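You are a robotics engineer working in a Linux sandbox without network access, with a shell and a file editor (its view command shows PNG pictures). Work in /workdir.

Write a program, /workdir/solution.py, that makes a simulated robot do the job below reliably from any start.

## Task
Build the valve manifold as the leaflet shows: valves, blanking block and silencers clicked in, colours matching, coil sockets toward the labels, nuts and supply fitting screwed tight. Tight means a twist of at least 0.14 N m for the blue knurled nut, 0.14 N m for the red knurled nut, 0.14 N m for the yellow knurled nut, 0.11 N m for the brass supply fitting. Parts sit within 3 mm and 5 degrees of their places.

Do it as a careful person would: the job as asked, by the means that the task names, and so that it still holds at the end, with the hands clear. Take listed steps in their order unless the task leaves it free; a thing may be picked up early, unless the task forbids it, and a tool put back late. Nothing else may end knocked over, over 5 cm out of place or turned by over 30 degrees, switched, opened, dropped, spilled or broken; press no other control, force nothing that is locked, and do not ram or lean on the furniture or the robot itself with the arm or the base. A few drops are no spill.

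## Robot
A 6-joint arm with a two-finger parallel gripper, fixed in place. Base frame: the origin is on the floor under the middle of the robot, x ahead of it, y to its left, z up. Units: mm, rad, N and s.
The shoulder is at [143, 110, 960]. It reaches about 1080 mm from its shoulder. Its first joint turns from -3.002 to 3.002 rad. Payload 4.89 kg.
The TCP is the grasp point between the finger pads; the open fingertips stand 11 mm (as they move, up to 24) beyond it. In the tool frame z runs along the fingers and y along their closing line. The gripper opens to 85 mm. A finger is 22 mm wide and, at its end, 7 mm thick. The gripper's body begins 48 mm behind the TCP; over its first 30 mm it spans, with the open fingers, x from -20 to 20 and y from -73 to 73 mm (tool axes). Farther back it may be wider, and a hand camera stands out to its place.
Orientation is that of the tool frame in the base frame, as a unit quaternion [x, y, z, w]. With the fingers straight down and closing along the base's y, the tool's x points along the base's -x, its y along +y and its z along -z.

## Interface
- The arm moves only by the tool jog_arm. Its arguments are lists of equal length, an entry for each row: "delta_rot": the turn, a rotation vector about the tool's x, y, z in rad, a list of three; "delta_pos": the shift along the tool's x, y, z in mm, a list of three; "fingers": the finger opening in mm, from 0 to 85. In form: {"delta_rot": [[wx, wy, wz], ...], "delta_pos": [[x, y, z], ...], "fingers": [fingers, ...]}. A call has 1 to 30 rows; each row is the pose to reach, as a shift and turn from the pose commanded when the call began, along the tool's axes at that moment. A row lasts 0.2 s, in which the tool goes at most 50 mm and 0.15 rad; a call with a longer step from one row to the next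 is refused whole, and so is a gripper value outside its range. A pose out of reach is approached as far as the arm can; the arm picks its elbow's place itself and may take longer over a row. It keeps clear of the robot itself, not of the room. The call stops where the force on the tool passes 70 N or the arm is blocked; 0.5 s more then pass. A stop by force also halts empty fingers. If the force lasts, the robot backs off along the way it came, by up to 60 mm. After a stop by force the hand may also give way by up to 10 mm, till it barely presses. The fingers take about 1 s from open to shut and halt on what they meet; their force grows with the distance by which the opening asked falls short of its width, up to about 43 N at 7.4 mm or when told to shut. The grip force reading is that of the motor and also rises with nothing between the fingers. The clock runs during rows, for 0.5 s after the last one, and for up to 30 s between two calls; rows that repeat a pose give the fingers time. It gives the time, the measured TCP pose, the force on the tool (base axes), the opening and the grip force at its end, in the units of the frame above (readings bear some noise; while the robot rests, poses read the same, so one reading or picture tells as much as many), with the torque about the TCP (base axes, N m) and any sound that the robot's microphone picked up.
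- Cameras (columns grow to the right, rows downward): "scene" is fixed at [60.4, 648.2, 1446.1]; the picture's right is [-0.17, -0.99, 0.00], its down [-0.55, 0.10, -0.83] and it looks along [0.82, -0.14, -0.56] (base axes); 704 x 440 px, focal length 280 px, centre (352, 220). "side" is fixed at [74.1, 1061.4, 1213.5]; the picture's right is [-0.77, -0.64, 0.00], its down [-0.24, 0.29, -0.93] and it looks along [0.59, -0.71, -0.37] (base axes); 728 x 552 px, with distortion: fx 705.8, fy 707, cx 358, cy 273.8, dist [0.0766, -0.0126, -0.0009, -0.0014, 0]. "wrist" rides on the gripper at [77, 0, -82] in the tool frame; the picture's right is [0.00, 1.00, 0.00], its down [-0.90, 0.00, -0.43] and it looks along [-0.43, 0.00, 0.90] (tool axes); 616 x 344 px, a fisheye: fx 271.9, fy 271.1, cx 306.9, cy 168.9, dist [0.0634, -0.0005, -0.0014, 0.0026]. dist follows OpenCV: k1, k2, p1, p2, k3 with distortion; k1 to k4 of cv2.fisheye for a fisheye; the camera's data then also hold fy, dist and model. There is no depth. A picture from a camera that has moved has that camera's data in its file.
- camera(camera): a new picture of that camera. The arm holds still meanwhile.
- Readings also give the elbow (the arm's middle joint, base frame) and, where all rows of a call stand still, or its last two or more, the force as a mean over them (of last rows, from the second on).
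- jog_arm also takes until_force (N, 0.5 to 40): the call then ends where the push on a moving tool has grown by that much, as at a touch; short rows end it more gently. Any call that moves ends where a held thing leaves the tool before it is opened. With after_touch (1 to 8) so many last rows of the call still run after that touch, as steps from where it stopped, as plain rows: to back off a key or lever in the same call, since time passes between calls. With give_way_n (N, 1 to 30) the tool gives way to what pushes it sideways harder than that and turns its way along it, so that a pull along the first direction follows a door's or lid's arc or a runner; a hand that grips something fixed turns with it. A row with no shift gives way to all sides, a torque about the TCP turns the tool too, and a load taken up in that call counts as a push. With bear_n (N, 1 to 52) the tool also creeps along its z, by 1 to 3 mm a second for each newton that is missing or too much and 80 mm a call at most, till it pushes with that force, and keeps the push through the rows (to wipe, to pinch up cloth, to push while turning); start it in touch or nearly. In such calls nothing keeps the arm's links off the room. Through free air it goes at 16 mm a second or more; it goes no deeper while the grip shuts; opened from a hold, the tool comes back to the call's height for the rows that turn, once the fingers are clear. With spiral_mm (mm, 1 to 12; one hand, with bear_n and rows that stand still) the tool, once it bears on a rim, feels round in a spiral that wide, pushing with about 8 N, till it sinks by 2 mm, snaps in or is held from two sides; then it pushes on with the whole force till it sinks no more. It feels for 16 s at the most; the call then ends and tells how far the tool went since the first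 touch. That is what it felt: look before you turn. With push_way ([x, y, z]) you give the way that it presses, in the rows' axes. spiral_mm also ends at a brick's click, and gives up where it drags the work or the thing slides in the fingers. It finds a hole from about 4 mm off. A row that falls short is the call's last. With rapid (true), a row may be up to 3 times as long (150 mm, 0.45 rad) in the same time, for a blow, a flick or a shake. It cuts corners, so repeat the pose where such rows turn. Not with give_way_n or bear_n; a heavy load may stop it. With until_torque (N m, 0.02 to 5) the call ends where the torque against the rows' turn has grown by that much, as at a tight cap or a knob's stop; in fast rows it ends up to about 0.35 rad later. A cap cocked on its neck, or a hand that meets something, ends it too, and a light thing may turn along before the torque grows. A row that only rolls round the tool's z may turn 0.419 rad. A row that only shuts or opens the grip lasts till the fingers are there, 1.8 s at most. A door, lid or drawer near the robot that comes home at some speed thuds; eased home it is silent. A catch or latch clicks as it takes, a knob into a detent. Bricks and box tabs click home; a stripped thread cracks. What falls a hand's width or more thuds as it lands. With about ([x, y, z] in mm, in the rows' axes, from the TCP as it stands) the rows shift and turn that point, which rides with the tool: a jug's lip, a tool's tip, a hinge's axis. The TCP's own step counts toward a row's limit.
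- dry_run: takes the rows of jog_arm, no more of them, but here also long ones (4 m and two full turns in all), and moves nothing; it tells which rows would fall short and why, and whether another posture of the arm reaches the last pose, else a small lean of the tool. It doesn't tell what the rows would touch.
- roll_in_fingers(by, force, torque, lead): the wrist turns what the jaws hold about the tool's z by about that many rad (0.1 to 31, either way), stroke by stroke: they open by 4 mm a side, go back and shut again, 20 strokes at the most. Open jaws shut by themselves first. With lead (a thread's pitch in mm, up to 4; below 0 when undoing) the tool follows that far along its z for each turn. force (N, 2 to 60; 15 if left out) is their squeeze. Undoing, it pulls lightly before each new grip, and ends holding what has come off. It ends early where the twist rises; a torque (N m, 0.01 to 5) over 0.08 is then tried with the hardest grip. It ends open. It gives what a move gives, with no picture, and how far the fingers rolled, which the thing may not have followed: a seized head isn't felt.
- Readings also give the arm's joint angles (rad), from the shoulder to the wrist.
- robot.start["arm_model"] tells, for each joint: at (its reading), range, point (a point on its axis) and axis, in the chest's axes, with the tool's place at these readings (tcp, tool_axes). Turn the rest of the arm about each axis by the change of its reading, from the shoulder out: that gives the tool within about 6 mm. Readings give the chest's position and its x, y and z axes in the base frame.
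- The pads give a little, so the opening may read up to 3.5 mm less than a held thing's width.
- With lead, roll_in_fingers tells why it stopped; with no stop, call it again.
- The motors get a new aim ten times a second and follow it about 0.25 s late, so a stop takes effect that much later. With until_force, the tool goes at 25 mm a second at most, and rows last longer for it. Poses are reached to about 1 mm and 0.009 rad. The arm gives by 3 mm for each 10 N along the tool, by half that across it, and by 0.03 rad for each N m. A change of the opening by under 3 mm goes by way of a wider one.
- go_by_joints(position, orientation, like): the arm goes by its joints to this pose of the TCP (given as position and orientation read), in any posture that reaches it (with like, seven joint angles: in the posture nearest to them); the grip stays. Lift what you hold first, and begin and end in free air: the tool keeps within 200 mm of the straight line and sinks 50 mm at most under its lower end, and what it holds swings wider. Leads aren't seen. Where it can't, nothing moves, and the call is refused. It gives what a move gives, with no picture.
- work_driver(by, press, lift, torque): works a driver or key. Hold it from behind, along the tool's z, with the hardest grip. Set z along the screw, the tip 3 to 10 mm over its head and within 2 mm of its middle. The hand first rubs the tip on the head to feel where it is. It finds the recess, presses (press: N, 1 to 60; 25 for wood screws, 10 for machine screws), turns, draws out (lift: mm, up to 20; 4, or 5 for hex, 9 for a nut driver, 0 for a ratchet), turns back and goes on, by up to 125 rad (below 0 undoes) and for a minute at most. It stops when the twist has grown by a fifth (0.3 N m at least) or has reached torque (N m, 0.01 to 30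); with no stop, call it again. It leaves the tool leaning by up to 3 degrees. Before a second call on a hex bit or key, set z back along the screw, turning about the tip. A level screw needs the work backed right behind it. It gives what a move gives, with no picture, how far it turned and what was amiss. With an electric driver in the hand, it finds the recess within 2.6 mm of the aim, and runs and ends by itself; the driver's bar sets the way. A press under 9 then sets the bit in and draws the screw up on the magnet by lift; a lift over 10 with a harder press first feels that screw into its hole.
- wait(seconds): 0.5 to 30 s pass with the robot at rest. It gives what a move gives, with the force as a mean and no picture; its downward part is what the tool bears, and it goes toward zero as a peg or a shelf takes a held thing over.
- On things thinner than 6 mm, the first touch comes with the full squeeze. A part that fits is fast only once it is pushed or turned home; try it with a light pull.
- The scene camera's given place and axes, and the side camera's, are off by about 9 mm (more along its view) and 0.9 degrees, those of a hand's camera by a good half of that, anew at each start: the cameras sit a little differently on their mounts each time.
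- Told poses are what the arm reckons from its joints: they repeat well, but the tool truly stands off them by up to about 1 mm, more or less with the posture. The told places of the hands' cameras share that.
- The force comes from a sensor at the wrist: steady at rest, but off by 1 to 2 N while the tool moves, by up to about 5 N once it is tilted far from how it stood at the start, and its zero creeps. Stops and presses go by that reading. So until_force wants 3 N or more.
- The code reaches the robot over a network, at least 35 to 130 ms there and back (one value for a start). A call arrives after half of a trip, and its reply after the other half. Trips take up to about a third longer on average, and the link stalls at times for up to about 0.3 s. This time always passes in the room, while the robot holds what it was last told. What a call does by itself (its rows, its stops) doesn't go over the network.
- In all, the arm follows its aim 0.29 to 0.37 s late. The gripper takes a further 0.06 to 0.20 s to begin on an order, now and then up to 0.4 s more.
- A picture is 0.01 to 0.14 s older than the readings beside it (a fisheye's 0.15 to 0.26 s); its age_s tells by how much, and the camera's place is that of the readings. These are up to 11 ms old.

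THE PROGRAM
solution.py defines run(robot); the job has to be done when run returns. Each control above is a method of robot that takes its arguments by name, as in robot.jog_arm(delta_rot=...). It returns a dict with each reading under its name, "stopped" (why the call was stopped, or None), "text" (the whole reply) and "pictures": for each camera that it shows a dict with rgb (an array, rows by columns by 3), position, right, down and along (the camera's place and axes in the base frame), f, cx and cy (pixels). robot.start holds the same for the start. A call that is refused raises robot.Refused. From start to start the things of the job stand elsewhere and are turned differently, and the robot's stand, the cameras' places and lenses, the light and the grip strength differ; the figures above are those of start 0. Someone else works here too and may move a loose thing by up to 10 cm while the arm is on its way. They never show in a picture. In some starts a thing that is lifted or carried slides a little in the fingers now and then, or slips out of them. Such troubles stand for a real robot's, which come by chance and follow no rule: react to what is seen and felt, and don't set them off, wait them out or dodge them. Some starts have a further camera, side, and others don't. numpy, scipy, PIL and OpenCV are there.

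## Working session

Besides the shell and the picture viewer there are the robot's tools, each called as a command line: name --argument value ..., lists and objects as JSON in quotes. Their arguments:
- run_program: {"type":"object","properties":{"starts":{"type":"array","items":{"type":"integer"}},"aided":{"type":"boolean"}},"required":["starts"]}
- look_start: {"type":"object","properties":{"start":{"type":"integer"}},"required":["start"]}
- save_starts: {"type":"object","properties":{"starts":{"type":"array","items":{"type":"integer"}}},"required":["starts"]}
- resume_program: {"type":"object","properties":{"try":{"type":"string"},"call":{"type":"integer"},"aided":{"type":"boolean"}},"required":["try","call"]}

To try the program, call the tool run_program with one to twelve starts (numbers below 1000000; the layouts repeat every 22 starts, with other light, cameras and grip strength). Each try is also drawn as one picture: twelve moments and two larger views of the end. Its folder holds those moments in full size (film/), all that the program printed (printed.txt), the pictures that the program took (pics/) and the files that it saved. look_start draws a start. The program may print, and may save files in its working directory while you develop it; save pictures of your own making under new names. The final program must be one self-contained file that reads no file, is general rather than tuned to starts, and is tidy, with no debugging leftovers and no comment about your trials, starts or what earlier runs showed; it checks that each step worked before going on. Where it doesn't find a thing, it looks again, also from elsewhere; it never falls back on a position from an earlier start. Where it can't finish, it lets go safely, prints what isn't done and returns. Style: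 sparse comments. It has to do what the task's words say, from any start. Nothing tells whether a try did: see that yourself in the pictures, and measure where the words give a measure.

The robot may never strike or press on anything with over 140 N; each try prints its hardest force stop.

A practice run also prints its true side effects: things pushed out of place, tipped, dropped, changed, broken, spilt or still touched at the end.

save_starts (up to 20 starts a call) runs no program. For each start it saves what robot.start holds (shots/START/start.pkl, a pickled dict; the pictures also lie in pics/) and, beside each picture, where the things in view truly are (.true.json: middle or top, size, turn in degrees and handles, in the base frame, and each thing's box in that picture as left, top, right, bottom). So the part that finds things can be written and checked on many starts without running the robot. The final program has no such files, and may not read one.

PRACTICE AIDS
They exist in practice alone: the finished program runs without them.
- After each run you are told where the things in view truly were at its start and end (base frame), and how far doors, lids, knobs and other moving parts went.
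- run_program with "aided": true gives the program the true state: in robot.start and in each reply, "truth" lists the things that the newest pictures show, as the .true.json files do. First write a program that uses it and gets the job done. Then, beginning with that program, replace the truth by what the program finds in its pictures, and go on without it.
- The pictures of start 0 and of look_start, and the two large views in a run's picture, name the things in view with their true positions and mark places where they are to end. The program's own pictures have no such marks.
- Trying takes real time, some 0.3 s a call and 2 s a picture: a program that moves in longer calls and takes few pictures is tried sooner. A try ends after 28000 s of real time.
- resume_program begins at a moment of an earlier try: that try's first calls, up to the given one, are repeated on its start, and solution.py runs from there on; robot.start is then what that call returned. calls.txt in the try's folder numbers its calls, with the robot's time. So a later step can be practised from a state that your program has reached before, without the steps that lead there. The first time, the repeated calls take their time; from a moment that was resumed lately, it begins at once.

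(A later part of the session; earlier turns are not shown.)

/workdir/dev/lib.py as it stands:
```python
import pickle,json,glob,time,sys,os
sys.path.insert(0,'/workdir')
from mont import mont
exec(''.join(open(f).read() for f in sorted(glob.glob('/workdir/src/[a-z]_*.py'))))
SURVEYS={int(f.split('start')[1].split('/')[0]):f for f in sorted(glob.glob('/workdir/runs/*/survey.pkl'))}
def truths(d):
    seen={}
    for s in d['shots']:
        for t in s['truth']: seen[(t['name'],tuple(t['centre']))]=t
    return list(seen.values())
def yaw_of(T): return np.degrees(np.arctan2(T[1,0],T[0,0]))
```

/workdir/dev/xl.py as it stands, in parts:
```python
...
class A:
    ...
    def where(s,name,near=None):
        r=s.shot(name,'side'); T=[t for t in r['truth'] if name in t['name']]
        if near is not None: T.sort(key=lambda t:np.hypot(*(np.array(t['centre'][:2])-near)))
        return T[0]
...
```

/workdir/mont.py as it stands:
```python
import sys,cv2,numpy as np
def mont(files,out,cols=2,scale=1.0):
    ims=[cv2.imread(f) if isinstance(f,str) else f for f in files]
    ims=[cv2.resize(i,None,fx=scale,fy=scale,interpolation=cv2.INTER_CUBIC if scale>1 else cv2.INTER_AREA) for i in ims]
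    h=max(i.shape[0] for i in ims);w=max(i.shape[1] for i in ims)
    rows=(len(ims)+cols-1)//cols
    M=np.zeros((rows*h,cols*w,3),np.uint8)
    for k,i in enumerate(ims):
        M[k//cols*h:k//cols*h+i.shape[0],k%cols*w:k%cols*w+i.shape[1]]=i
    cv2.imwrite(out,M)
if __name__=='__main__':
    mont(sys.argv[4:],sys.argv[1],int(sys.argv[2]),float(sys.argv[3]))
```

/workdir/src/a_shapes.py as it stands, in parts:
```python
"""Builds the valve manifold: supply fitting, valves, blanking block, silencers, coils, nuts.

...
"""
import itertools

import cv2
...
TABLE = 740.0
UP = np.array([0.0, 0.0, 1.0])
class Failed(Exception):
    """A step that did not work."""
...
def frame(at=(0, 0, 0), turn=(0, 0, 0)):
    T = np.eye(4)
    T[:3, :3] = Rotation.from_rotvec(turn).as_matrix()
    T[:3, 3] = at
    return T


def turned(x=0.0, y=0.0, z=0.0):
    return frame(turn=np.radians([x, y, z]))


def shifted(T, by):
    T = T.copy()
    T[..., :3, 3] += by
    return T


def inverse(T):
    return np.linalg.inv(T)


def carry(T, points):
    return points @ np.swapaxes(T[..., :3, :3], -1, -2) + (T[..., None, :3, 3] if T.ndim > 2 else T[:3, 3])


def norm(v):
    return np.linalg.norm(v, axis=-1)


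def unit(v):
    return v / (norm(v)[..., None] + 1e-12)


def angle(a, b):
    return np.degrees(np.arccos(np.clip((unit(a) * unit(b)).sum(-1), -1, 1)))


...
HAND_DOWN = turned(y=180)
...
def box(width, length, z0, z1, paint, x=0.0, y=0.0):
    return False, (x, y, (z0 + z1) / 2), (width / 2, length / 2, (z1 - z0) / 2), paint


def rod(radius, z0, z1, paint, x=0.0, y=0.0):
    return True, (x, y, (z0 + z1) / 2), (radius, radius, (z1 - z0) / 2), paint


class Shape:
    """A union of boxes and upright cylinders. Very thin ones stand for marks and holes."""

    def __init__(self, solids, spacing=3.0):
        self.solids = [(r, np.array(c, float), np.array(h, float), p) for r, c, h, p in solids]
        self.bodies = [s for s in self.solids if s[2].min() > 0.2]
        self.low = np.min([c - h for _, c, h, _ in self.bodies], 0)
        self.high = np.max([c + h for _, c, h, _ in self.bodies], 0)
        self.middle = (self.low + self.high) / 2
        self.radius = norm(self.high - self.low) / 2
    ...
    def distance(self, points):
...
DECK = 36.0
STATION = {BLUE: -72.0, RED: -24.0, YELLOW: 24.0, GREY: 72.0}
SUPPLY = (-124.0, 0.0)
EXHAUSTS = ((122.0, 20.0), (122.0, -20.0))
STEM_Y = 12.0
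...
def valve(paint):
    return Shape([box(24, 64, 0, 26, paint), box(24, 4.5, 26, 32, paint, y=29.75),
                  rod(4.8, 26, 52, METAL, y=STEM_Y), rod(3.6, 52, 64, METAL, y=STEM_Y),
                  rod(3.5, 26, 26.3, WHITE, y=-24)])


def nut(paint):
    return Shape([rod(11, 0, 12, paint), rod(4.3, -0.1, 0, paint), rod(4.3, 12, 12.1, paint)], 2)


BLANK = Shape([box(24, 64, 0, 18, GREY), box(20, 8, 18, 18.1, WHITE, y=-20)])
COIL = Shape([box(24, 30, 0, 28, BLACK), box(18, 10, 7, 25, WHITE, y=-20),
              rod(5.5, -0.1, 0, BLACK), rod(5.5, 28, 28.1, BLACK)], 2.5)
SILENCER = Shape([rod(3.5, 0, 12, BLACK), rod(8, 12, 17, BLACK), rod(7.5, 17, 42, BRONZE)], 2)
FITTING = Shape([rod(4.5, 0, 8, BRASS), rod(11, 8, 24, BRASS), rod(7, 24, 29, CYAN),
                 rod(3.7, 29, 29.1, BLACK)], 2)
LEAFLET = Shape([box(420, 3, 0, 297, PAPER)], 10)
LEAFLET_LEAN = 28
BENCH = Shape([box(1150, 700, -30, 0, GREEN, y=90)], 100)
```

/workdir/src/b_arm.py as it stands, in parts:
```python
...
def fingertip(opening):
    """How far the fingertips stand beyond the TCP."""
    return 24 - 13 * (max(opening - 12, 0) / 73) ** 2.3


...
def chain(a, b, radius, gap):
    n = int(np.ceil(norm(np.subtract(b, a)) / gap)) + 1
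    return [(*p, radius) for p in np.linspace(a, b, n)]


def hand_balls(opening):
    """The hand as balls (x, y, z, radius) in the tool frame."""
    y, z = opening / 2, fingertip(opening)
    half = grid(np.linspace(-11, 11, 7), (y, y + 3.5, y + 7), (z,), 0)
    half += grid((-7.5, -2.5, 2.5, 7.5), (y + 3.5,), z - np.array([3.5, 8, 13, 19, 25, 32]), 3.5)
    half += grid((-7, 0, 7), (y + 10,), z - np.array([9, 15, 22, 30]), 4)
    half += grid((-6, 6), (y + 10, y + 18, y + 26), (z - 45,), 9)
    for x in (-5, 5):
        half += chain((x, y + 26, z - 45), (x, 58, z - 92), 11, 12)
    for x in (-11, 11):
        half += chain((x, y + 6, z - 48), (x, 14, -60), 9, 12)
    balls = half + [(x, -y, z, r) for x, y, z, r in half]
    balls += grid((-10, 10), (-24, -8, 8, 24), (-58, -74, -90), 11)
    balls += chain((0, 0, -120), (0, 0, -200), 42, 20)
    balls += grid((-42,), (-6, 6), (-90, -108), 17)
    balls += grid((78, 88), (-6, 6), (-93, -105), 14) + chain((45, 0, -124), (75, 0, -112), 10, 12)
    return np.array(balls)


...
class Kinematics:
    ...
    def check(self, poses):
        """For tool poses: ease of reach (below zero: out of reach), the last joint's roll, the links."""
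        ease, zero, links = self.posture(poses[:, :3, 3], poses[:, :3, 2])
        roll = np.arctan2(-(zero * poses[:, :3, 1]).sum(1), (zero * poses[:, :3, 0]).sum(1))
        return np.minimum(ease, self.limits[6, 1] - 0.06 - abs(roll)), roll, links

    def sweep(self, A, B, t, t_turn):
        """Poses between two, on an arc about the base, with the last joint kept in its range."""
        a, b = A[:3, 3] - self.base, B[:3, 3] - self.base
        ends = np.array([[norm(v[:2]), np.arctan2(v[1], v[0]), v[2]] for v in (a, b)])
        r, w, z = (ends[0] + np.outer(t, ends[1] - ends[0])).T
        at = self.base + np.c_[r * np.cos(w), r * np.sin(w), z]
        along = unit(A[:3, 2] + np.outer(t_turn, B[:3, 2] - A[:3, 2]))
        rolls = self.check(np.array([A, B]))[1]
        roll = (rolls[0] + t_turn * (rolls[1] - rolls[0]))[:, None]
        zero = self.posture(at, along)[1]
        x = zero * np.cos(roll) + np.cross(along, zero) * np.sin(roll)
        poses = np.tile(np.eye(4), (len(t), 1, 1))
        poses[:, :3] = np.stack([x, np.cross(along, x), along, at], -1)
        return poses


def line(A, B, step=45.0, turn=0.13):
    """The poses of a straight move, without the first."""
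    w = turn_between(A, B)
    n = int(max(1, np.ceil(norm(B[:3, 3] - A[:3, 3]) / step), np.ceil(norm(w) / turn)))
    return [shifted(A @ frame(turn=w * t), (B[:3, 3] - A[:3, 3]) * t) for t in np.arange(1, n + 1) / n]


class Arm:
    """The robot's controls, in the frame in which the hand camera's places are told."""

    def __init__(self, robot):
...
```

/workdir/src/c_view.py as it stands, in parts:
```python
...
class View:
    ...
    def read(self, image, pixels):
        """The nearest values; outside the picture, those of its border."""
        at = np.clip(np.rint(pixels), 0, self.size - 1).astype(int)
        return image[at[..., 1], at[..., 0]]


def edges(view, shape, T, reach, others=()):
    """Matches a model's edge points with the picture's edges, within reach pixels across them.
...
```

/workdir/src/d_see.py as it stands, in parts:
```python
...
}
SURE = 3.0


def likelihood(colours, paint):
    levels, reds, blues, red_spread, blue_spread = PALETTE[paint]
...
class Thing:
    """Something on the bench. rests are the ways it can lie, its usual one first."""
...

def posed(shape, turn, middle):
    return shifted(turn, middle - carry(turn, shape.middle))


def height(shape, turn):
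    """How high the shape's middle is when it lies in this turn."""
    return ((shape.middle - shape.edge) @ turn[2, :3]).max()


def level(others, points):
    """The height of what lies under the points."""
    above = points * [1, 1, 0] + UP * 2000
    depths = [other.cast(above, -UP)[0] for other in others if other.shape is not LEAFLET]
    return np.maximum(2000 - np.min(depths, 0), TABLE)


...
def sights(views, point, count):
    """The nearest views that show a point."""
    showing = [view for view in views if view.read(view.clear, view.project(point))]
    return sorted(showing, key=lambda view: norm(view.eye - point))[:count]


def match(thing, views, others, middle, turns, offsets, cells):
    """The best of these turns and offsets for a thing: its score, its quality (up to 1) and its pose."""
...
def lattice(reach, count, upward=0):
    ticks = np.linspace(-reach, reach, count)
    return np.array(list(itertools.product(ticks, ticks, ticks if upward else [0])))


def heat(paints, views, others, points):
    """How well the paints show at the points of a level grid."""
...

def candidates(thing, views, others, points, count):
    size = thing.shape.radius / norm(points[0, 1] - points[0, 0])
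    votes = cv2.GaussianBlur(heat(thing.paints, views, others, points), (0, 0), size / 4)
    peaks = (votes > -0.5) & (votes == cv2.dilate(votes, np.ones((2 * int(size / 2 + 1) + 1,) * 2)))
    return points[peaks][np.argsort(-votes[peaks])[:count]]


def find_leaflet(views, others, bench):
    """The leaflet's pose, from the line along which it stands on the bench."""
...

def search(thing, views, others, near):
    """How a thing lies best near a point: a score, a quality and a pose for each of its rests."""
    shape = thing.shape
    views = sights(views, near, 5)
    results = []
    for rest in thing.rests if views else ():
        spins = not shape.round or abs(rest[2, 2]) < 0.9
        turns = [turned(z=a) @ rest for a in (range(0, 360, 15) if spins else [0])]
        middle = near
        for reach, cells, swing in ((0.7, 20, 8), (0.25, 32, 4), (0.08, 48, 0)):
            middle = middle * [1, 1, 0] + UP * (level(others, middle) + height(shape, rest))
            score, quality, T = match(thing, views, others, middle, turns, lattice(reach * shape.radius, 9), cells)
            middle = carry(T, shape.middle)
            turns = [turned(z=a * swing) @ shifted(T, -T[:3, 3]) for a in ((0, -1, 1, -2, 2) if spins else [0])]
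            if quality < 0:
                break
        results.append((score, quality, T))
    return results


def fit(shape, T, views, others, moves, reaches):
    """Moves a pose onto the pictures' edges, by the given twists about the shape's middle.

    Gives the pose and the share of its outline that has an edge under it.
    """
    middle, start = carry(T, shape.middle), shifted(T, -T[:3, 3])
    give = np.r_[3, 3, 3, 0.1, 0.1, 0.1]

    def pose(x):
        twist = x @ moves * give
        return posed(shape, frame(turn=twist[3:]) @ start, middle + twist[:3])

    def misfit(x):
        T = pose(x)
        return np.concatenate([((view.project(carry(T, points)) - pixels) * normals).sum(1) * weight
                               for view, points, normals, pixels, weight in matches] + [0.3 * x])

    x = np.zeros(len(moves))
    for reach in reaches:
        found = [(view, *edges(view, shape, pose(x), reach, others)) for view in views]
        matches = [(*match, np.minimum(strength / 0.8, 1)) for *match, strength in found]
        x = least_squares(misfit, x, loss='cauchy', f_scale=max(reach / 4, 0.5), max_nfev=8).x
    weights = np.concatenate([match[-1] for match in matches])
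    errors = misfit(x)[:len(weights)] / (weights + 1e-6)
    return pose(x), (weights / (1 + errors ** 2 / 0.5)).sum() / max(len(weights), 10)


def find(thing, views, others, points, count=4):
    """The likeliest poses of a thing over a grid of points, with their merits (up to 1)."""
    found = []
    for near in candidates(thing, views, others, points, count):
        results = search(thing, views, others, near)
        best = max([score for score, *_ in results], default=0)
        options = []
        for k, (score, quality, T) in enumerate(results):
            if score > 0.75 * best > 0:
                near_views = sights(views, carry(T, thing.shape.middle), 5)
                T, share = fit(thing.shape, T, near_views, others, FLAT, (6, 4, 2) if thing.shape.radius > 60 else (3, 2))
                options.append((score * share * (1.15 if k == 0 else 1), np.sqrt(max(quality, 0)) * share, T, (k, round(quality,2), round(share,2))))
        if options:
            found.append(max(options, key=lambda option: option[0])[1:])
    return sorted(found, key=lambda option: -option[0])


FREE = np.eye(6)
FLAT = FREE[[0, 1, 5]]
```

View /workdir/v/a.png

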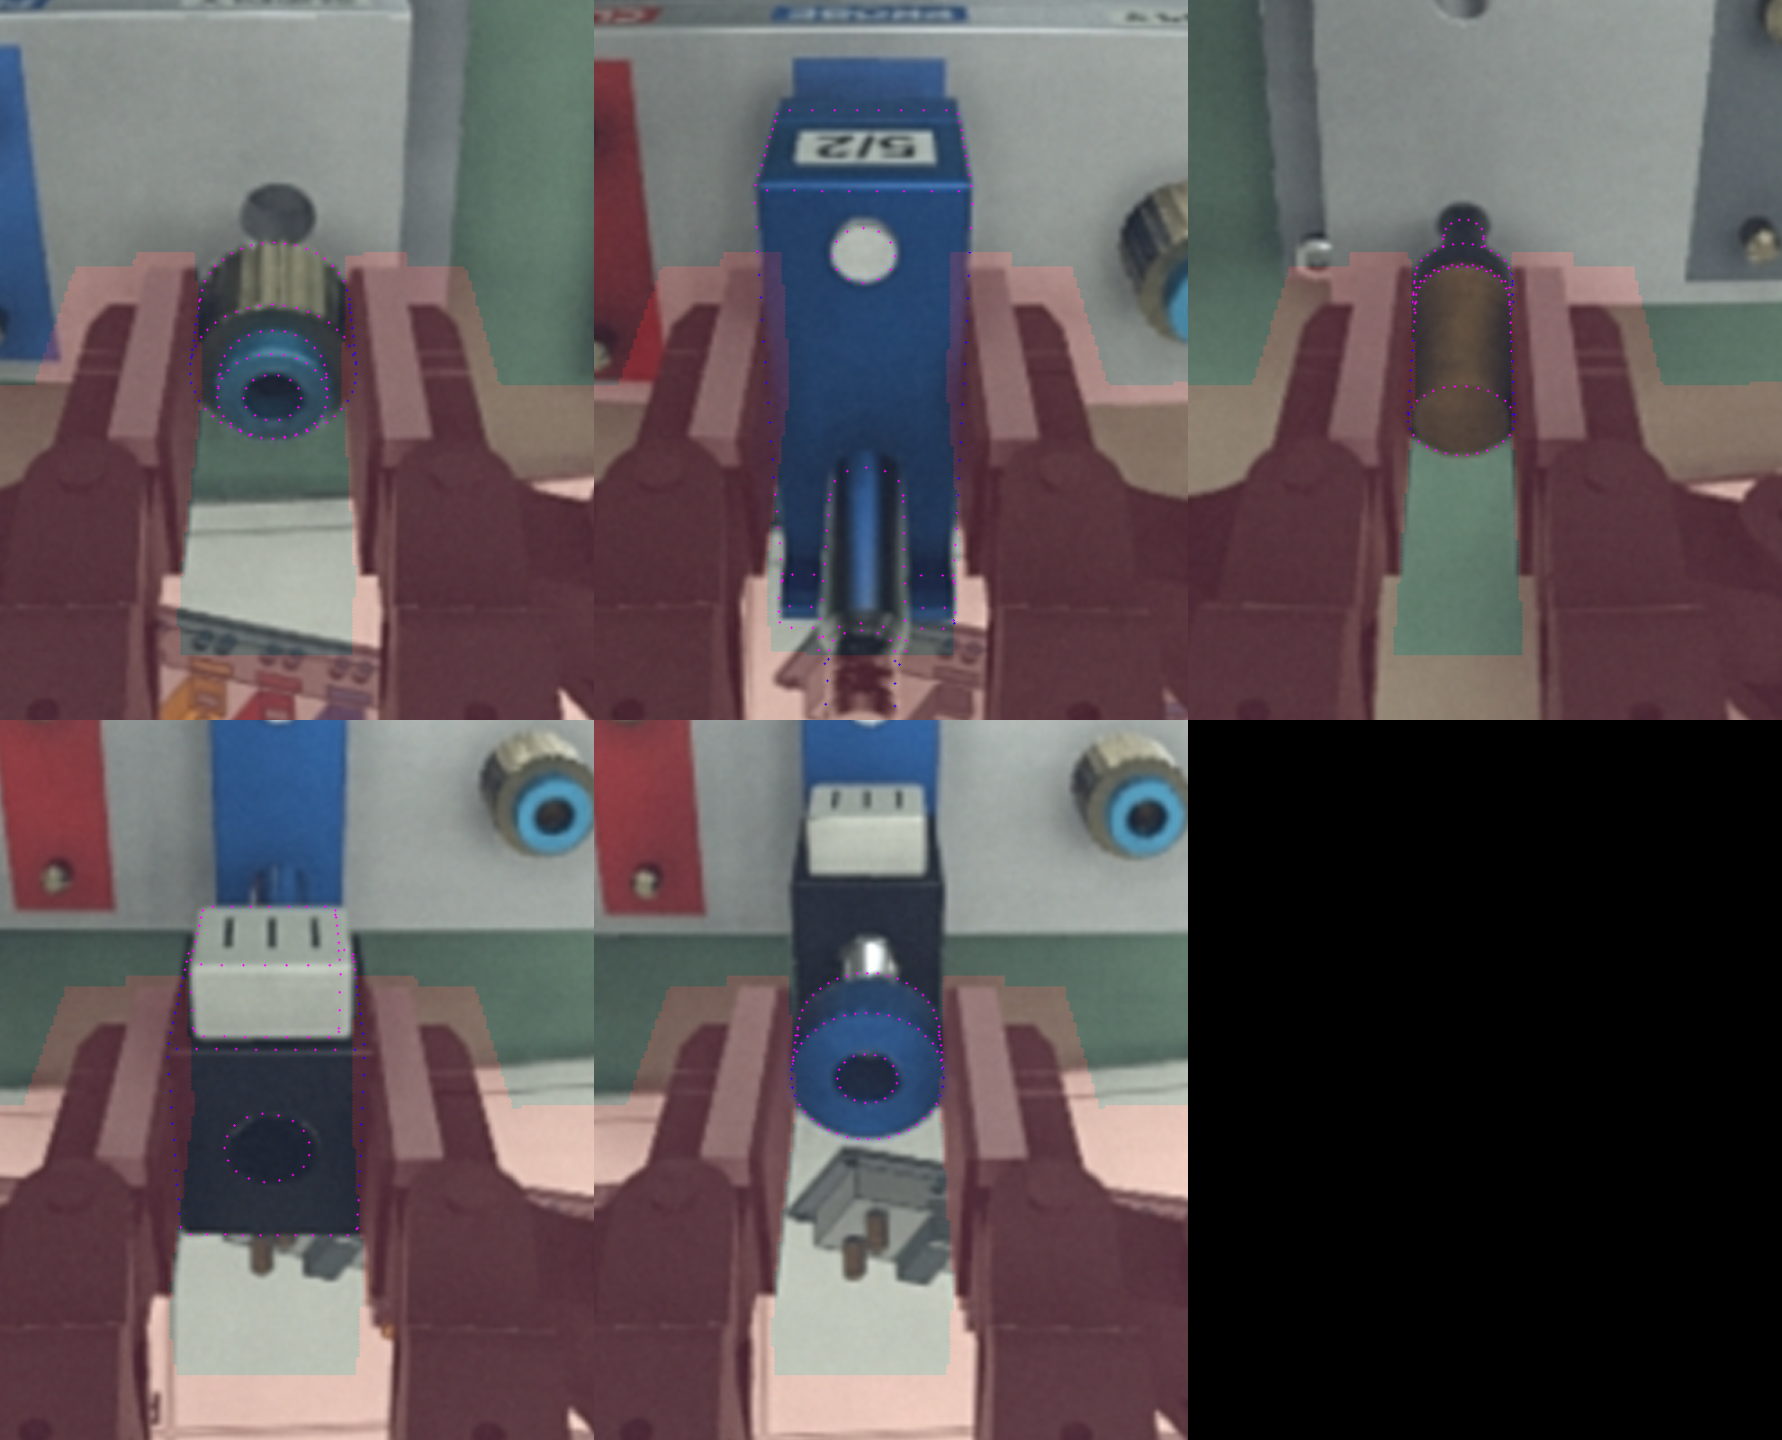

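```bash
cd /workdir
python3 - <<'E'
s=open('src/a_shapes.py').read()
s=s.replace("rod(3.5, 26, 26.3, WHITE, y=-24)])","rod(3.5, 26, 26.3, WHITE, y=-24), box(17, 0.1, 7, 19, WHITE, y=-32.05)])")
s=s.replace("SILENCER = Shape([rod(3.5, 0, 12, BLACK), rod(8, 12, 17, BLACK), rod(7.5, 17, 42, BRONZE)], 2)","SILENCER = Shape([rod(7.5, 17, 42, BRONZE), rod(8, 12, 17, BLACK), rod(3.5, 0, 12, BLACK)], 2)")
s=s.replace("FITTING = Shape([rod(4.5, 0, 8, BRASS), rod(11, 8, 24, BRASS),","FITTING = Shape([rod(11, 8, 24, BRASS), rod(4.5, 0, 8, BRASS),")
s=s.replace('"""A union of boxes and upright cylinders. Very thin ones stand for marks and holes."""','"""A union of boxes and upright cylinders, the main one first. Very thin ones are marks and holes."""')
s=s.replace("BENCH = Shape([box(1150, 700, -30, 0, GREEN, y=90)], 100)\n","""LEAFLET_PROP = Shape([box(420, 135, 0, 100, MIXED, y=127.5), box(420, 75, 0, 200, MIXED, y=157.5)], 100)
BENCH = Shape([box(1150, 700, -30, 0, GREEN, y=90)], 100)
KEEP_OUT = Shape([box(600, 1400, -30, 350, MIXED, x=-880), box(2000, 400, -30, 900, MIXED, y=650)], 500)
""")
open('src/a_shapes.py','w').write(s)

s=open('src/d_see.py').read()
s=s.replace(" for other in others if other.shape is not LEAFLET]"," for other in others]")
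a=s.index('def search'); b=s.index('def fit(')
s=s[:a]+'''def search(thing, views, others, near, rest):
    """The score and the pose of a thing that lies near a point in the given way."""
    shape = thing.shape
    spins = not shape.round or abs(rest[2, 2]) < 0.9
    turns = [turned(z=a) @ rest for a in (range(0, 360, 15) if spins else [0])]
    for reach, cells, swing in ((0.7, 20, 8), (0.3, 32, 4), (0.08, 48, 0)):
        near = near * [1, 1, 0] + UP * (level(others, near + lattice(4, 3)).min() + height(shape, rest))
        score, quality, T = match(thing, views, others, near, turns, lattice(reach * shape.radius, 9), cells)
        if quality < 0:
            break
        near = carry(T, shape.middle)
        swings = [a * swing + flip for a in (0, -1, 1, -2, 2) for flip in (0, 180)] if spins and swing else [0]
        turns = [turned(z=a) @ turn_of(T) for a in swings]
    return score, T


'''+s[b:]
s=s.replace("middle, start = carry(T, shape.middle), shifted(T, -T[:3, 3])","middle, start = carry(T, shape.middle), turn_of(T)")
a=s.index('def find(thing'); 
s=s[:a]+'''def judge(thing, T, views, others, moves=FLAT):
    """Fits a pose to the edges. Gives its rank among poses, its merit (up to 1) and the pose."""
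    T, share = fit(thing.shape, T, views, others, moves, (6, 4, 2) if thing.shape.radius > 60 else (4, 3, 2))
    score, quality, _ = match(thing, views, others, carry(T, thing.shape.middle), [turn_of(T)], np.zeros((1, 3)), 48)
    return max(score, 0) * share * (1.1 if T[2, 2] > 0.8 else 1), np.sqrt(max(quality, 0)) * share, T


def leaning(thing, T, views, others):
    """The best pose near T for a thing on uneven ground: tilted, or flat on one of the levels."""
    shape = thing.shape
    for swing in (16, 16, 8, 4):
        turns = [turned(*a) @ turn_of(T) for a in lattice(swing, 3, True)]
        T = match(thing, views, others, carry(T, shape.middle), turns, lattice(swing / 4 + 1, 5, True), 40)[2]
    rank, merit, T = judge(thing, T, views, others, FREE)
    middle = carry(T, shape.middle)
    if shape.round:
        T = T @ frame(turn=UP * np.arctan2(-T[2, 0], T[2, 1]))
    options = [(0.93 * rank, merit, T)]
    for rest in thing.rests:
        down = T[:3, :3] @ rest[2, :3]
        if angle(down, UP) < 9:
            turn = frame(turn=unit(np.cross(down, UP)) * np.radians(angle(down, UP))) @ turn_of(T)
            for z in np.unique(level(others, carry(T, shape.edge)).round()) + height(shape, turn):
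                if abs(z - middle[2]) < 2.5:
                    options.append(judge(thing, posed(shape, turn, [*middle[:2], z]), views, others))
    return max(options, key=lambda option: option[0])


def find(thing, views, others, points):
    """The merit and the pose of a thing's likeliest place over a grid of points."""
    shape, best = thing.shape, (0, None)
    for near in candidates(thing, views, others, points, 4):
        near_views = sights(views, near, 5)
        if not near_views or best[0] > 0.45:
            continue
        found = [search(thing, near_views, others, near, rest) for rest in thing.rests]
        top = max(score for score, _ in found)
        options = [judge(thing, T, near_views, others) for score, T in found if score > 0.7 * top > 0]
        for _, merit, T in list(options):
            outline = carry(T, shape.middle + (shape.edge - shape.middle) * (1 + 3 / shape.radius))
            if isinstance(thing, Part) and len(near_views) > 1 and merit > 0.12 and np.ptp(level(others, outline)) > 1:
                options.append(leaning(thing, T, near_views, others))
        _, merit, T = max(options, key=lambda option: option[0], default=(0, 0, None))
        if merit > best[0]:
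            best = merit, T
    return best
'''
s=s.replace("SURE = 3.0\n","SURE = 3.0\nFREE = np.eye(6)\nFLAT = FREE[[0, 1, 5]]\n")
s=s.replace('''def candidates(thing, views, others, points, count):
    size = thing.shape.radius / norm(points[0, 1] - points[0, 0])
    votes = cv2.GaussianBlur(heat(thing.paints, views, others, points), (0, 0), size / 4)
    peaks = (votes > -0.5) & (votes == cv2.dilate(votes, np.ones((2 * int(size / 2 + 1) + 1,) * 2)))
''','''def candidates(thing, views, others, points, count):
    """The grid points over which the thing's paint shows best."""
    size = thing.shape.radius / norm(points[0, 1] - points[0, 0])
    heights = (8, 20, 32) if isinstance(thing, Part) else (thing.shape.high[2],)
    votes = np.max([cv2.GaussianBlur(heat(thing.paints, views, others, points + UP * z), (0, 0), size / 4)
                    for z in heights], 0)
    peaks = (votes > -0.5) & (votes == cv2.dilate(votes, np.ones((2 * int(size / 2 + 1) + 1,) * 2)))
''')
s=s.replace('''def posed(''','''class Part(Thing):
    """A piece of the kit.

    seat is its place in the manifold's frame. It first meets its guide entry mm above that,
    and can be pushed on to thread mm above it. clicks tells whether it snaps in.
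    """

    def __init__(self, name, shape, paints, seat, entry, thread=0.0, clicks=False):
        rests = [np.eye(4), turned(x=90)]
        if not shape.round:
            rests += [turned(x=-90), turned(y=90), turned(y=-90)]
        if len(shape.bodies) > 1 or not shape.round:
            rests.append(turned(x=180))
        super().__init__(name, shape, paints, rests)
        self.seat, self.entry, self.thread, self.clicks = frame(seat), entry, thread, clicks
        self.done = False


def posed(''')
open('src/d_see.py','w').write(s)
s=open('src/a_shapes.py').read()
s=s.replace("def inverse(T)","def turn_of(T):\n    return shifted(T, -T[:3, 3])\n\n\ndef inverse(T)")
open('src/a_shapes.py','w').write(s)
E
cat > src/e_plan.py <<'E'


# ---------------------------------------------------------------- the kit and how to hold it

def kit():
    """The parts in the leaflet's order."""
    colours = {'blue': BLUE, 'red': RED, 'yellow': YELLOW}
    parts = [Part('supply fitting', FITTING, [CYAN, BRASS], (*SUPPLY, DECK - 8), 8, thread=5)]
    parts += [Part(f'{name} valve', valve(paint), [paint], (STATION[paint], 0, DECK), 6, clicks=True)
              for name, paint in colours.items()]
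    parts += [Part('blanking block', BLANK, [GREY, WHITE], (STATION[GREY], 0, DECK), 6, clicks=True)]
    parts += [Part(f'{name} silencer', SILENCER, [BRONZE], (*hole, DECK - 12), 12, clicks=True)
              for name, hole in zip(('rear', 'front'), EXHAUSTS)]
    parts += [Part(f'coil for the {name} valve', COIL, [BLACK], (STATION[paint], STEM_Y, DECK + 26), 38)
              for name, paint in colours.items()]
    parts += [Part(f'{name} nut', nut(paint), [paint], (STATION[paint], STEM_Y, DECK + 54), 10, thread=7)
              for name, paint in colours.items()]
    return parts


@functools.lru_cache(maxsize=None)
def grasps(shape):
    """The ways to hold a shape: tool poses in its frame, their widths and their costs."""
    is_round, centre, half, _ = shape.bodies[0]
    poses, widths, costs = [], [], []
    for k, axes in enumerate((turned(z=90), np.eye(4), turned(x=90))):
        if is_round and (k == 0 or k == 2 and len(shape.bodies) > 1):
            continue
        middle, width = centre.copy(), 2 * half[k]
        if k < 2 and not is_round:
            middle[k], width = shape.middle[k], shape.high[k] - shape.low[k]
        patch = half * ([0, 0, 1] if is_round and k == 1 else 1 - np.eye(3)[k])
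        contact = middle + lattice(1, 13, True) * patch
        fingers = hand_balls(width + 1.5)
        for pitch, aside, depth in itertools.product(range(0, 360, 15), (0, -6, 6, -12, 12, -20, 20),
                                                     (7, 5, 3, 1, -2, -5, -8)):
            G = shifted(axes @ turned(y=pitch), middle) @ frame([aside, 0, depth - fingertip(width)])
            x, _, z = carry(inverse(G), contact).T
            padded = (abs(x) < 10) & (z < fingertip(width) - 2)
            if (not padded.any() or np.hypot(np.ptp(x[padded]), np.ptp(z[padded])) < 5 or padded.mean() < 0.06
                    or (shape.distance(carry(G, fingers[:, :3])) - fingers[:, 3]).min() < 0):
                continue
            hold = min(np.ptp(z[padded]), 14) + min(np.ptp(x[padded]), 14)
            cost = (28 - hold) / 12 + abs(aside) / (4 if is_round else 20) + width / 50 + abs(depth - 5) / 20
            spins = [turned(z=a) @ G for a in range(0, 360, 15)] if is_round and k == 1 else [G, G @ turned(z=180)]
            poses += spins
            widths += [width] * len(spins)
            costs += [cost] * len(spins)
    return np.array(poses), np.array(widths), np.array(costs)


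def tilt(poses):
    return angle(poses[..., :3, 2], -UP)


def lowest(poses, balls):
    return (poses[..., 2, :3] @ balls[:, :3].T - balls[:, 3]).min(-1) + poses[..., 2, 3]


def cheapest(costs, extra, limit=np.inf):
    """The index with the least sum of cost and extra(indices), which is slow and never negative."""
    order = np.argsort(costs, kind='stable')
    best = None
    for start in range(0, len(order), 48):
        batch = order[start:start + 48]
        if costs[batch[0]] >= limit:
            break
        totals = costs[batch] + extra(batch)
        if totals.min() < limit:
            best, limit = batch[totals.argmin()], totals.min()
    return best


Plan = collections.namedtuple('Plan', 'grasp width opening target blockers')


class Scene:
    """What is known of the bench, and moves that keep clear of it."""

    def __init__(self, kinematics):
        self.kinematics = kinematics
        self.bench = None
        self.fixtures = []
        self.parts = kit()

    def things(self, but=None):
        return [thing for thing in self.fixtures + self.parts if thing.pose is not None and thing is not but]

    def ground(self, step, centre=None, reach=np.inf):
        """A grid on the part of the bench where things may lie."""
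        x, y = (0, 0) if centre is None else carry(inverse(self.bench), centre)[:2]
        xs, ys = np.arange(-565, 566, step), np.arange(-260, 331, step)
        xs, ys = np.meshgrid(xs[abs(xs - np.clip(x, -500, 500)) < reach], ys[abs(ys - np.clip(y, -200, 270)) < reach])
        return carry(self.bench, np.dstack([xs, ys, 0 * xs]))

    def gaps(self, poses, balls, things):
        """For each thing and tool pose, the room left between them; none if out of reach."""
        ease, _, links = self.kinematics.check(poses)
        centres = np.concatenate([carry(poses, balls[:, :3]), links], 1)
        radii = np.broadcast_to(np.r_[balls[:, 3], np.full(links.shape[1], 55)], centres.shape[:2])
        gaps = []
        for thing in things + [Thing('room', KEEP_OUT, pose=self.bench)]:
            shape, local = thing.shape, carry(inverse(thing.pose), centres)
            gap = norm(np.maximum(abs(local - shape.middle) - (shape.high - shape.middle), 0)) - radii
            near = gap < 15
            gap[near] = shape.distance(local[near]) - radii[near]
            gaps.append(gap.min(1))
        gaps[-1][ease < 0] = -99
        return np.array(gaps)

    def crowding(self, poses, openings, things, least=1.7):
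        """For each thing and pose, the cost of the hand's coming in there. Loose parts could give way."""
        gaps = np.full((len(things) + 1, len(poses)), np.inf)
        for opening, back in openings:
            for value in np.unique(opening):
                some = np.broadcast_to(opening, len(poses)) == value
                gaps[:, some] = np.minimum(gaps[:, some], self.gaps(poses[some] @ frame(-back * UP),
                                                                    hand_balls(value), things))
        barred = [20 if isinstance(thing, Part) and not thing.done else np.inf for thing in things] + [np.inf]
        return np.where(gaps < least, np.array(barred)[:, None], 1.5 * np.maximum(1 - gaps / 8, 0) ** 2)

    def awkward(self, poses):
        ease, roll, _ = self.kinematics.check(poses)
        return np.where(ease > 0.02, tilt(poses) / 25 + abs(roll) / 5 + 4 * np.maximum(0.25 - ease, 0), np.inf)

    def pick(self, part, extra, then=None, limit=np.inf):
        """The best grasp of a part as it lies. extra and then(indices) add the costs of what follows."""
        poses, widths, costs = grasps(part.shape)
        tools, things = part.pose @ poses, self.things(part)
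        costs = costs + extra + self.awkward(tools) + np.where(tilt(tools) < 62, 0, np.inf)
        spare = np.repeat([14, 9, 6], len(poses))

        def crowding(batch):
            i, opening = batch % len(poses), widths[batch % len(poses)] + spare[batch]
            cost = self.crowding(tools[i], [(widths[i], 0), (opening, 0), (opening, 15), (opening, 35)], things)
            return cost + (then(i) if then else 0)

        best = cheapest(np.tile(costs, 3) + (14 - spare) ** 2 / 30, lambda batch: crowding(batch).sum(0), limit)
        if best is not None:
            blockers = [thing for thing, cost in zip(things, crowding(np.array([best]))) if cost[0] >= 20]
            i = best % len(poses)
            return Plan(poses[i], widths[i], widths[i] + spare[best], None, blockers)

    def plan_fitting(self, part):
        """A grasp from straight above with which a standing part can go to its seat, if there is one."""
        if part.pose[2, 2] < 0.9999:
            return None
        poses, widths, _ = grasps(part.shape)
        things, seat = self.things(part), self.bench @ part.seat
        square = (tilt(poses) < 1) & (widths < 30) & (norm(poses[:, :2, 3]) < (0.1 if part.shape.round else 99))
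        body = carry(seat, part.shape.edge)
        covered = np.array([20.0 * (isinstance(thing, Part) and not thing.done and thing.distance(body).min() < 4)
                            for thing in things] + [0])[:, None]

        def seated(G, width):
            return self.crowding(seat @ G, [(width, 0), (width + 10, 0), (width + 10, 20)], things) + covered

        if not part.shape.round:
            plan = self.pick(part, np.where(square, self.awkward(seat @ poses), np.inf),
                             lambda i: seated(poses[i], widths[i]))
            return plan and plan._replace(target=seat)

        spins = np.array([turned(z=a) for a in range(0, 360, 15)])

        @functools.lru_cache(maxsize=None)
        def around(z):
            i = np.flatnonzero(square & (poses[:, 2, 3] == z))[0]
            cost = seated(spins @ poses[i], widths[i])
            handy = cost.sum(0) + self.awkward(seat @ spins @ poses[i])
            if part.thread:
                cost = cost[:, self.kinematics.check(seat @ spins @ poses[i])[0] > 0].max(1, initial=0)
            else:
                cost = cost[:, handy.argmin()]
            return cost + (0 if handy.min() < np.inf else np.inf), seat @ spins[handy.argmin()] @ poses[i]

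        plan = self.pick(part, np.where(square, 0, np.inf),
                         lambda i: np.array([around(z)[0] for z in poses[i, 2, 3]]).T)
        return plan and plan._replace(target=around(plan.grasp[2, 3])[1] @ inverse(plan.grasp))

    def plan_move(self, part):
        """A grasp and a free spot that leave the part standing, or else nearer to that."""
        poses, widths, _ = grasps(part.shape)
        lying = part.pose[2, :3]
        for limit in (19, np.inf):
            for rest in sorted(part.rests, key=lambda rest: (-round(rest[2, 2]), -rest[2, :3] @ lying)):
                if rest[2, 2] < 0.5 and lying[2] > -0.5 and rest[2, :3] @ lying < 0.7:
                    continue
                rest = posed(part.shape, rest, UP * height(part.shape, rest))
                tools = rest @ poses
                room = np.zeros(len(poses))
                for width in np.unique(widths):
                    room[widths == width] = lowest(tools[widths == width], hand_balls(width))
                extra = tilt(tools) / 25 + np.where((room > 1.7) & (tilt(tools) < 58), 0, np.inf)
                plan = self.pick(part, extra, limit=limit)
                target = plan and self.spot(part, rest, plan)
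                if target is not None:
                    return plan._replace(target=target)
        raise Failed(f'no way to take hold of the {part.name}')

    def spot(self, part, rest, plan):
        """A pose on free, even ground to which the hand can bring a part."""
        things, points = self.things(part), self.ground(10)
        levels = level(things, points)
        even = (cv2.dilate(levels, np.ones((3, 3))) + cv2.dilate(-levels, np.ones((3, 3))) < 0.5) & (levels < TABLE + 5)
        even[:3] = even[-1] = even[:, :6] = even[:, -6:] = False
        room = 10 * cv2.distanceTransform(even.astype(np.uint8), cv2.DIST_L2, 5) + 5 - part.shape.radius
        out = norm(points[..., :2] - self.kinematics.base[:2])
        costs = (np.maximum(55 - room, 0) / 10 + norm(points - part.middle) / 300
                 + norm(points - self.bench[:3, 3]) / 300 + np.maximum(out - 750, 0) / 30)
        usable = (room > 12) & (np.indices(room.shape) % 2 == 0).all(0)
        points[..., 2] = levels
        turns = np.array([turned(z=a) @ rest for a in range(0, 360, 30)])
        targets = np.concatenate([shifted(turns, point) for point in points[usable]] or [np.zeros((0, 4, 4))])
        tools = targets @ plan.grasp
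        openings = [(plan.width, 0), (plan.width + 14, 0), (plan.width + 14, 30)]
        best = cheapest(np.repeat(costs[usable], len(turns)) + self.awkward(tools),
                        lambda batch: 3 * self.crowding(tools[batch], openings, things).sum(0), 50)
        return None if best is None else targets[best]

    def raised(self, T, z):
        """The pose brought up to a height, and drawn in as far as the arm needs."""
        T = shifted(T, UP * max(z - T[2, 3], 0))
        inward = unit((self.kinematics.base - T[:3, 3]) * [1, 1, 0])
        options = shifted(np.tile(T, (30, 1, 1)), np.outer(np.arange(30) * 8, inward))
        return options[np.argmax(self.kinematics.check(options)[0] > 0.015)]

    def route(self, A, B, balls, but=None):
        """The corners of a clear way between two poses: up, across (maybe by the front) and down."""
        things = self.things(but)
        ends = self.gaps(np.array([A, B]), balls, things).min(1)
        need = np.minimum(ends - 1, 10)[:, None]
        floor = TABLE + 80 + max(T[2, 3] - lowest(T, balls) for T in (A, B))
        front = shifted(self.bench @ turned(z=90) @ HAND_DOWN, self.bench[:3, 1] * -130)
        for rise, detour in itertools.chain(itertools.product((0, 25, 60), (0, 1)), itertools.product((110, 180, 280), (0, 1))):
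            z = max(floor, min(A[2, 3], B[2, 3])) + rise
            corners = [self.raised(T, z) for T in ([A, front, B] if detour else [A, B])]
            legs = [line(A, corners[0], 10)] + [self.kinematics.arc(a, b, 12) for a, b in zip(corners, corners[1:])]
            poses = np.concatenate(legs + [line(corners[-1], B, 10)])
            if (self.gaps(poses, balls, things) > need).all():
                return corners
        return None
E
python3 - <<'E'
s=open('/workdir/src/a_shapes.py').read()
s=s.replace("import itertools\n","import collections\nimport functools\nimport itertools\n")
open('/workdir/src/a_shapes.py','w').write(s)
s=open('/workdir/src/b_arm.py').read()
s=s.replace("def hand_balls(opening):","@functools.lru_cache(maxsize=None)\ndef hand_balls(opening):")
s=s.replace("""    return np.array(balls)
""","""    balls = np.array(balls)
    balls[balls[:, 2] < -55, 3] += 3
    return balls
""")
s=s.replace("def sweep(self, A, B, t, t_turn):\n        \"\"\"Poses between two, on an arc about the base, with the last joint kept in its range.\"\"\"\n","def between(self, A, B, t):\n")
s=s.replace("t_turn","t")
s=s.replace("""        return poses


def line""","""        return poses

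    def arc(self, A, B, step):
        \"\"\"The poses of a move round the base that keeps the last joint in its range.\"\"\"
        t = np.linspace(0, 1, 100)
        poses = self.between(A, B, t)
        turns = Rotation.from_matrix(poses[:, :3, :3])
        rows = np.r_[0, np.cumsum(np.maximum(norm(np.diff(poses[:, :3, 3], axis=0)) / step,
                                             (turns[:-1].inv() * turns[1:]).magnitude() / min(step / 200, 0.13)))]
        return self.between(A, B, np.interp(np.linspace(0, rows[-1], int(rows[-1]) + 2)[1:], rows, t))


def line""")
open('/workdir/src/b_arm.py','w').write(s)
E
cat > dev/t14.py <<'E'
exec(open('dev/lib.py').read())
np.set_printoptions(legacy='1.25',suppress=True,precision=1)
for p in kit()[:6]+kit()[7:8]+kit()[-1:]:
    t=time.time(); G=grasps(p.shape); print(p.name,len(G[0]),np.unique(G[1]),round(time.time()-t,1))
    m=tilt(G[0])<1; i=np.argsort(np.where(m,G[2],99))[0]; print(G[0][i][:3,3],G[1][i],G[2][i])
E
python3 dev/t14.py
```

```text
supply fitting 7536 [22.] 0.2
[ 0.   0.  32.9] 22.0 1.8733333333333333
blue valve 4654 [24. 26. 64.] 0.5
[-0.  -0.  31.8] 24.0 0.7577777777777777
red valve 4654 [24. 26. 64.] 0.5
[-0.  -0.  31.8] 24.0 0.7577777777777777
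yellow valve 4654 [24. 26. 64.] 0.5
[-0.  -0.  31.8] 24.0 0.7577777777777777
blanking block 5170 [18. 24. 64.] 0.3
[-0.  -0.  25.8] 24.0 0.8994444444444446
rear silencer 9024 [15.] 0.2
[ 0.  -0.  48.5] 15.0 1.4666666666666666
coil for the blue valve 5764 [24. 28. 40.] 0.4
[-0.  -0.  32.8] 24.0 0.48
yellow nut 6792 [12. 22.] 0.2
[ 0.  -0.  22.9] 22.0 2.04
```

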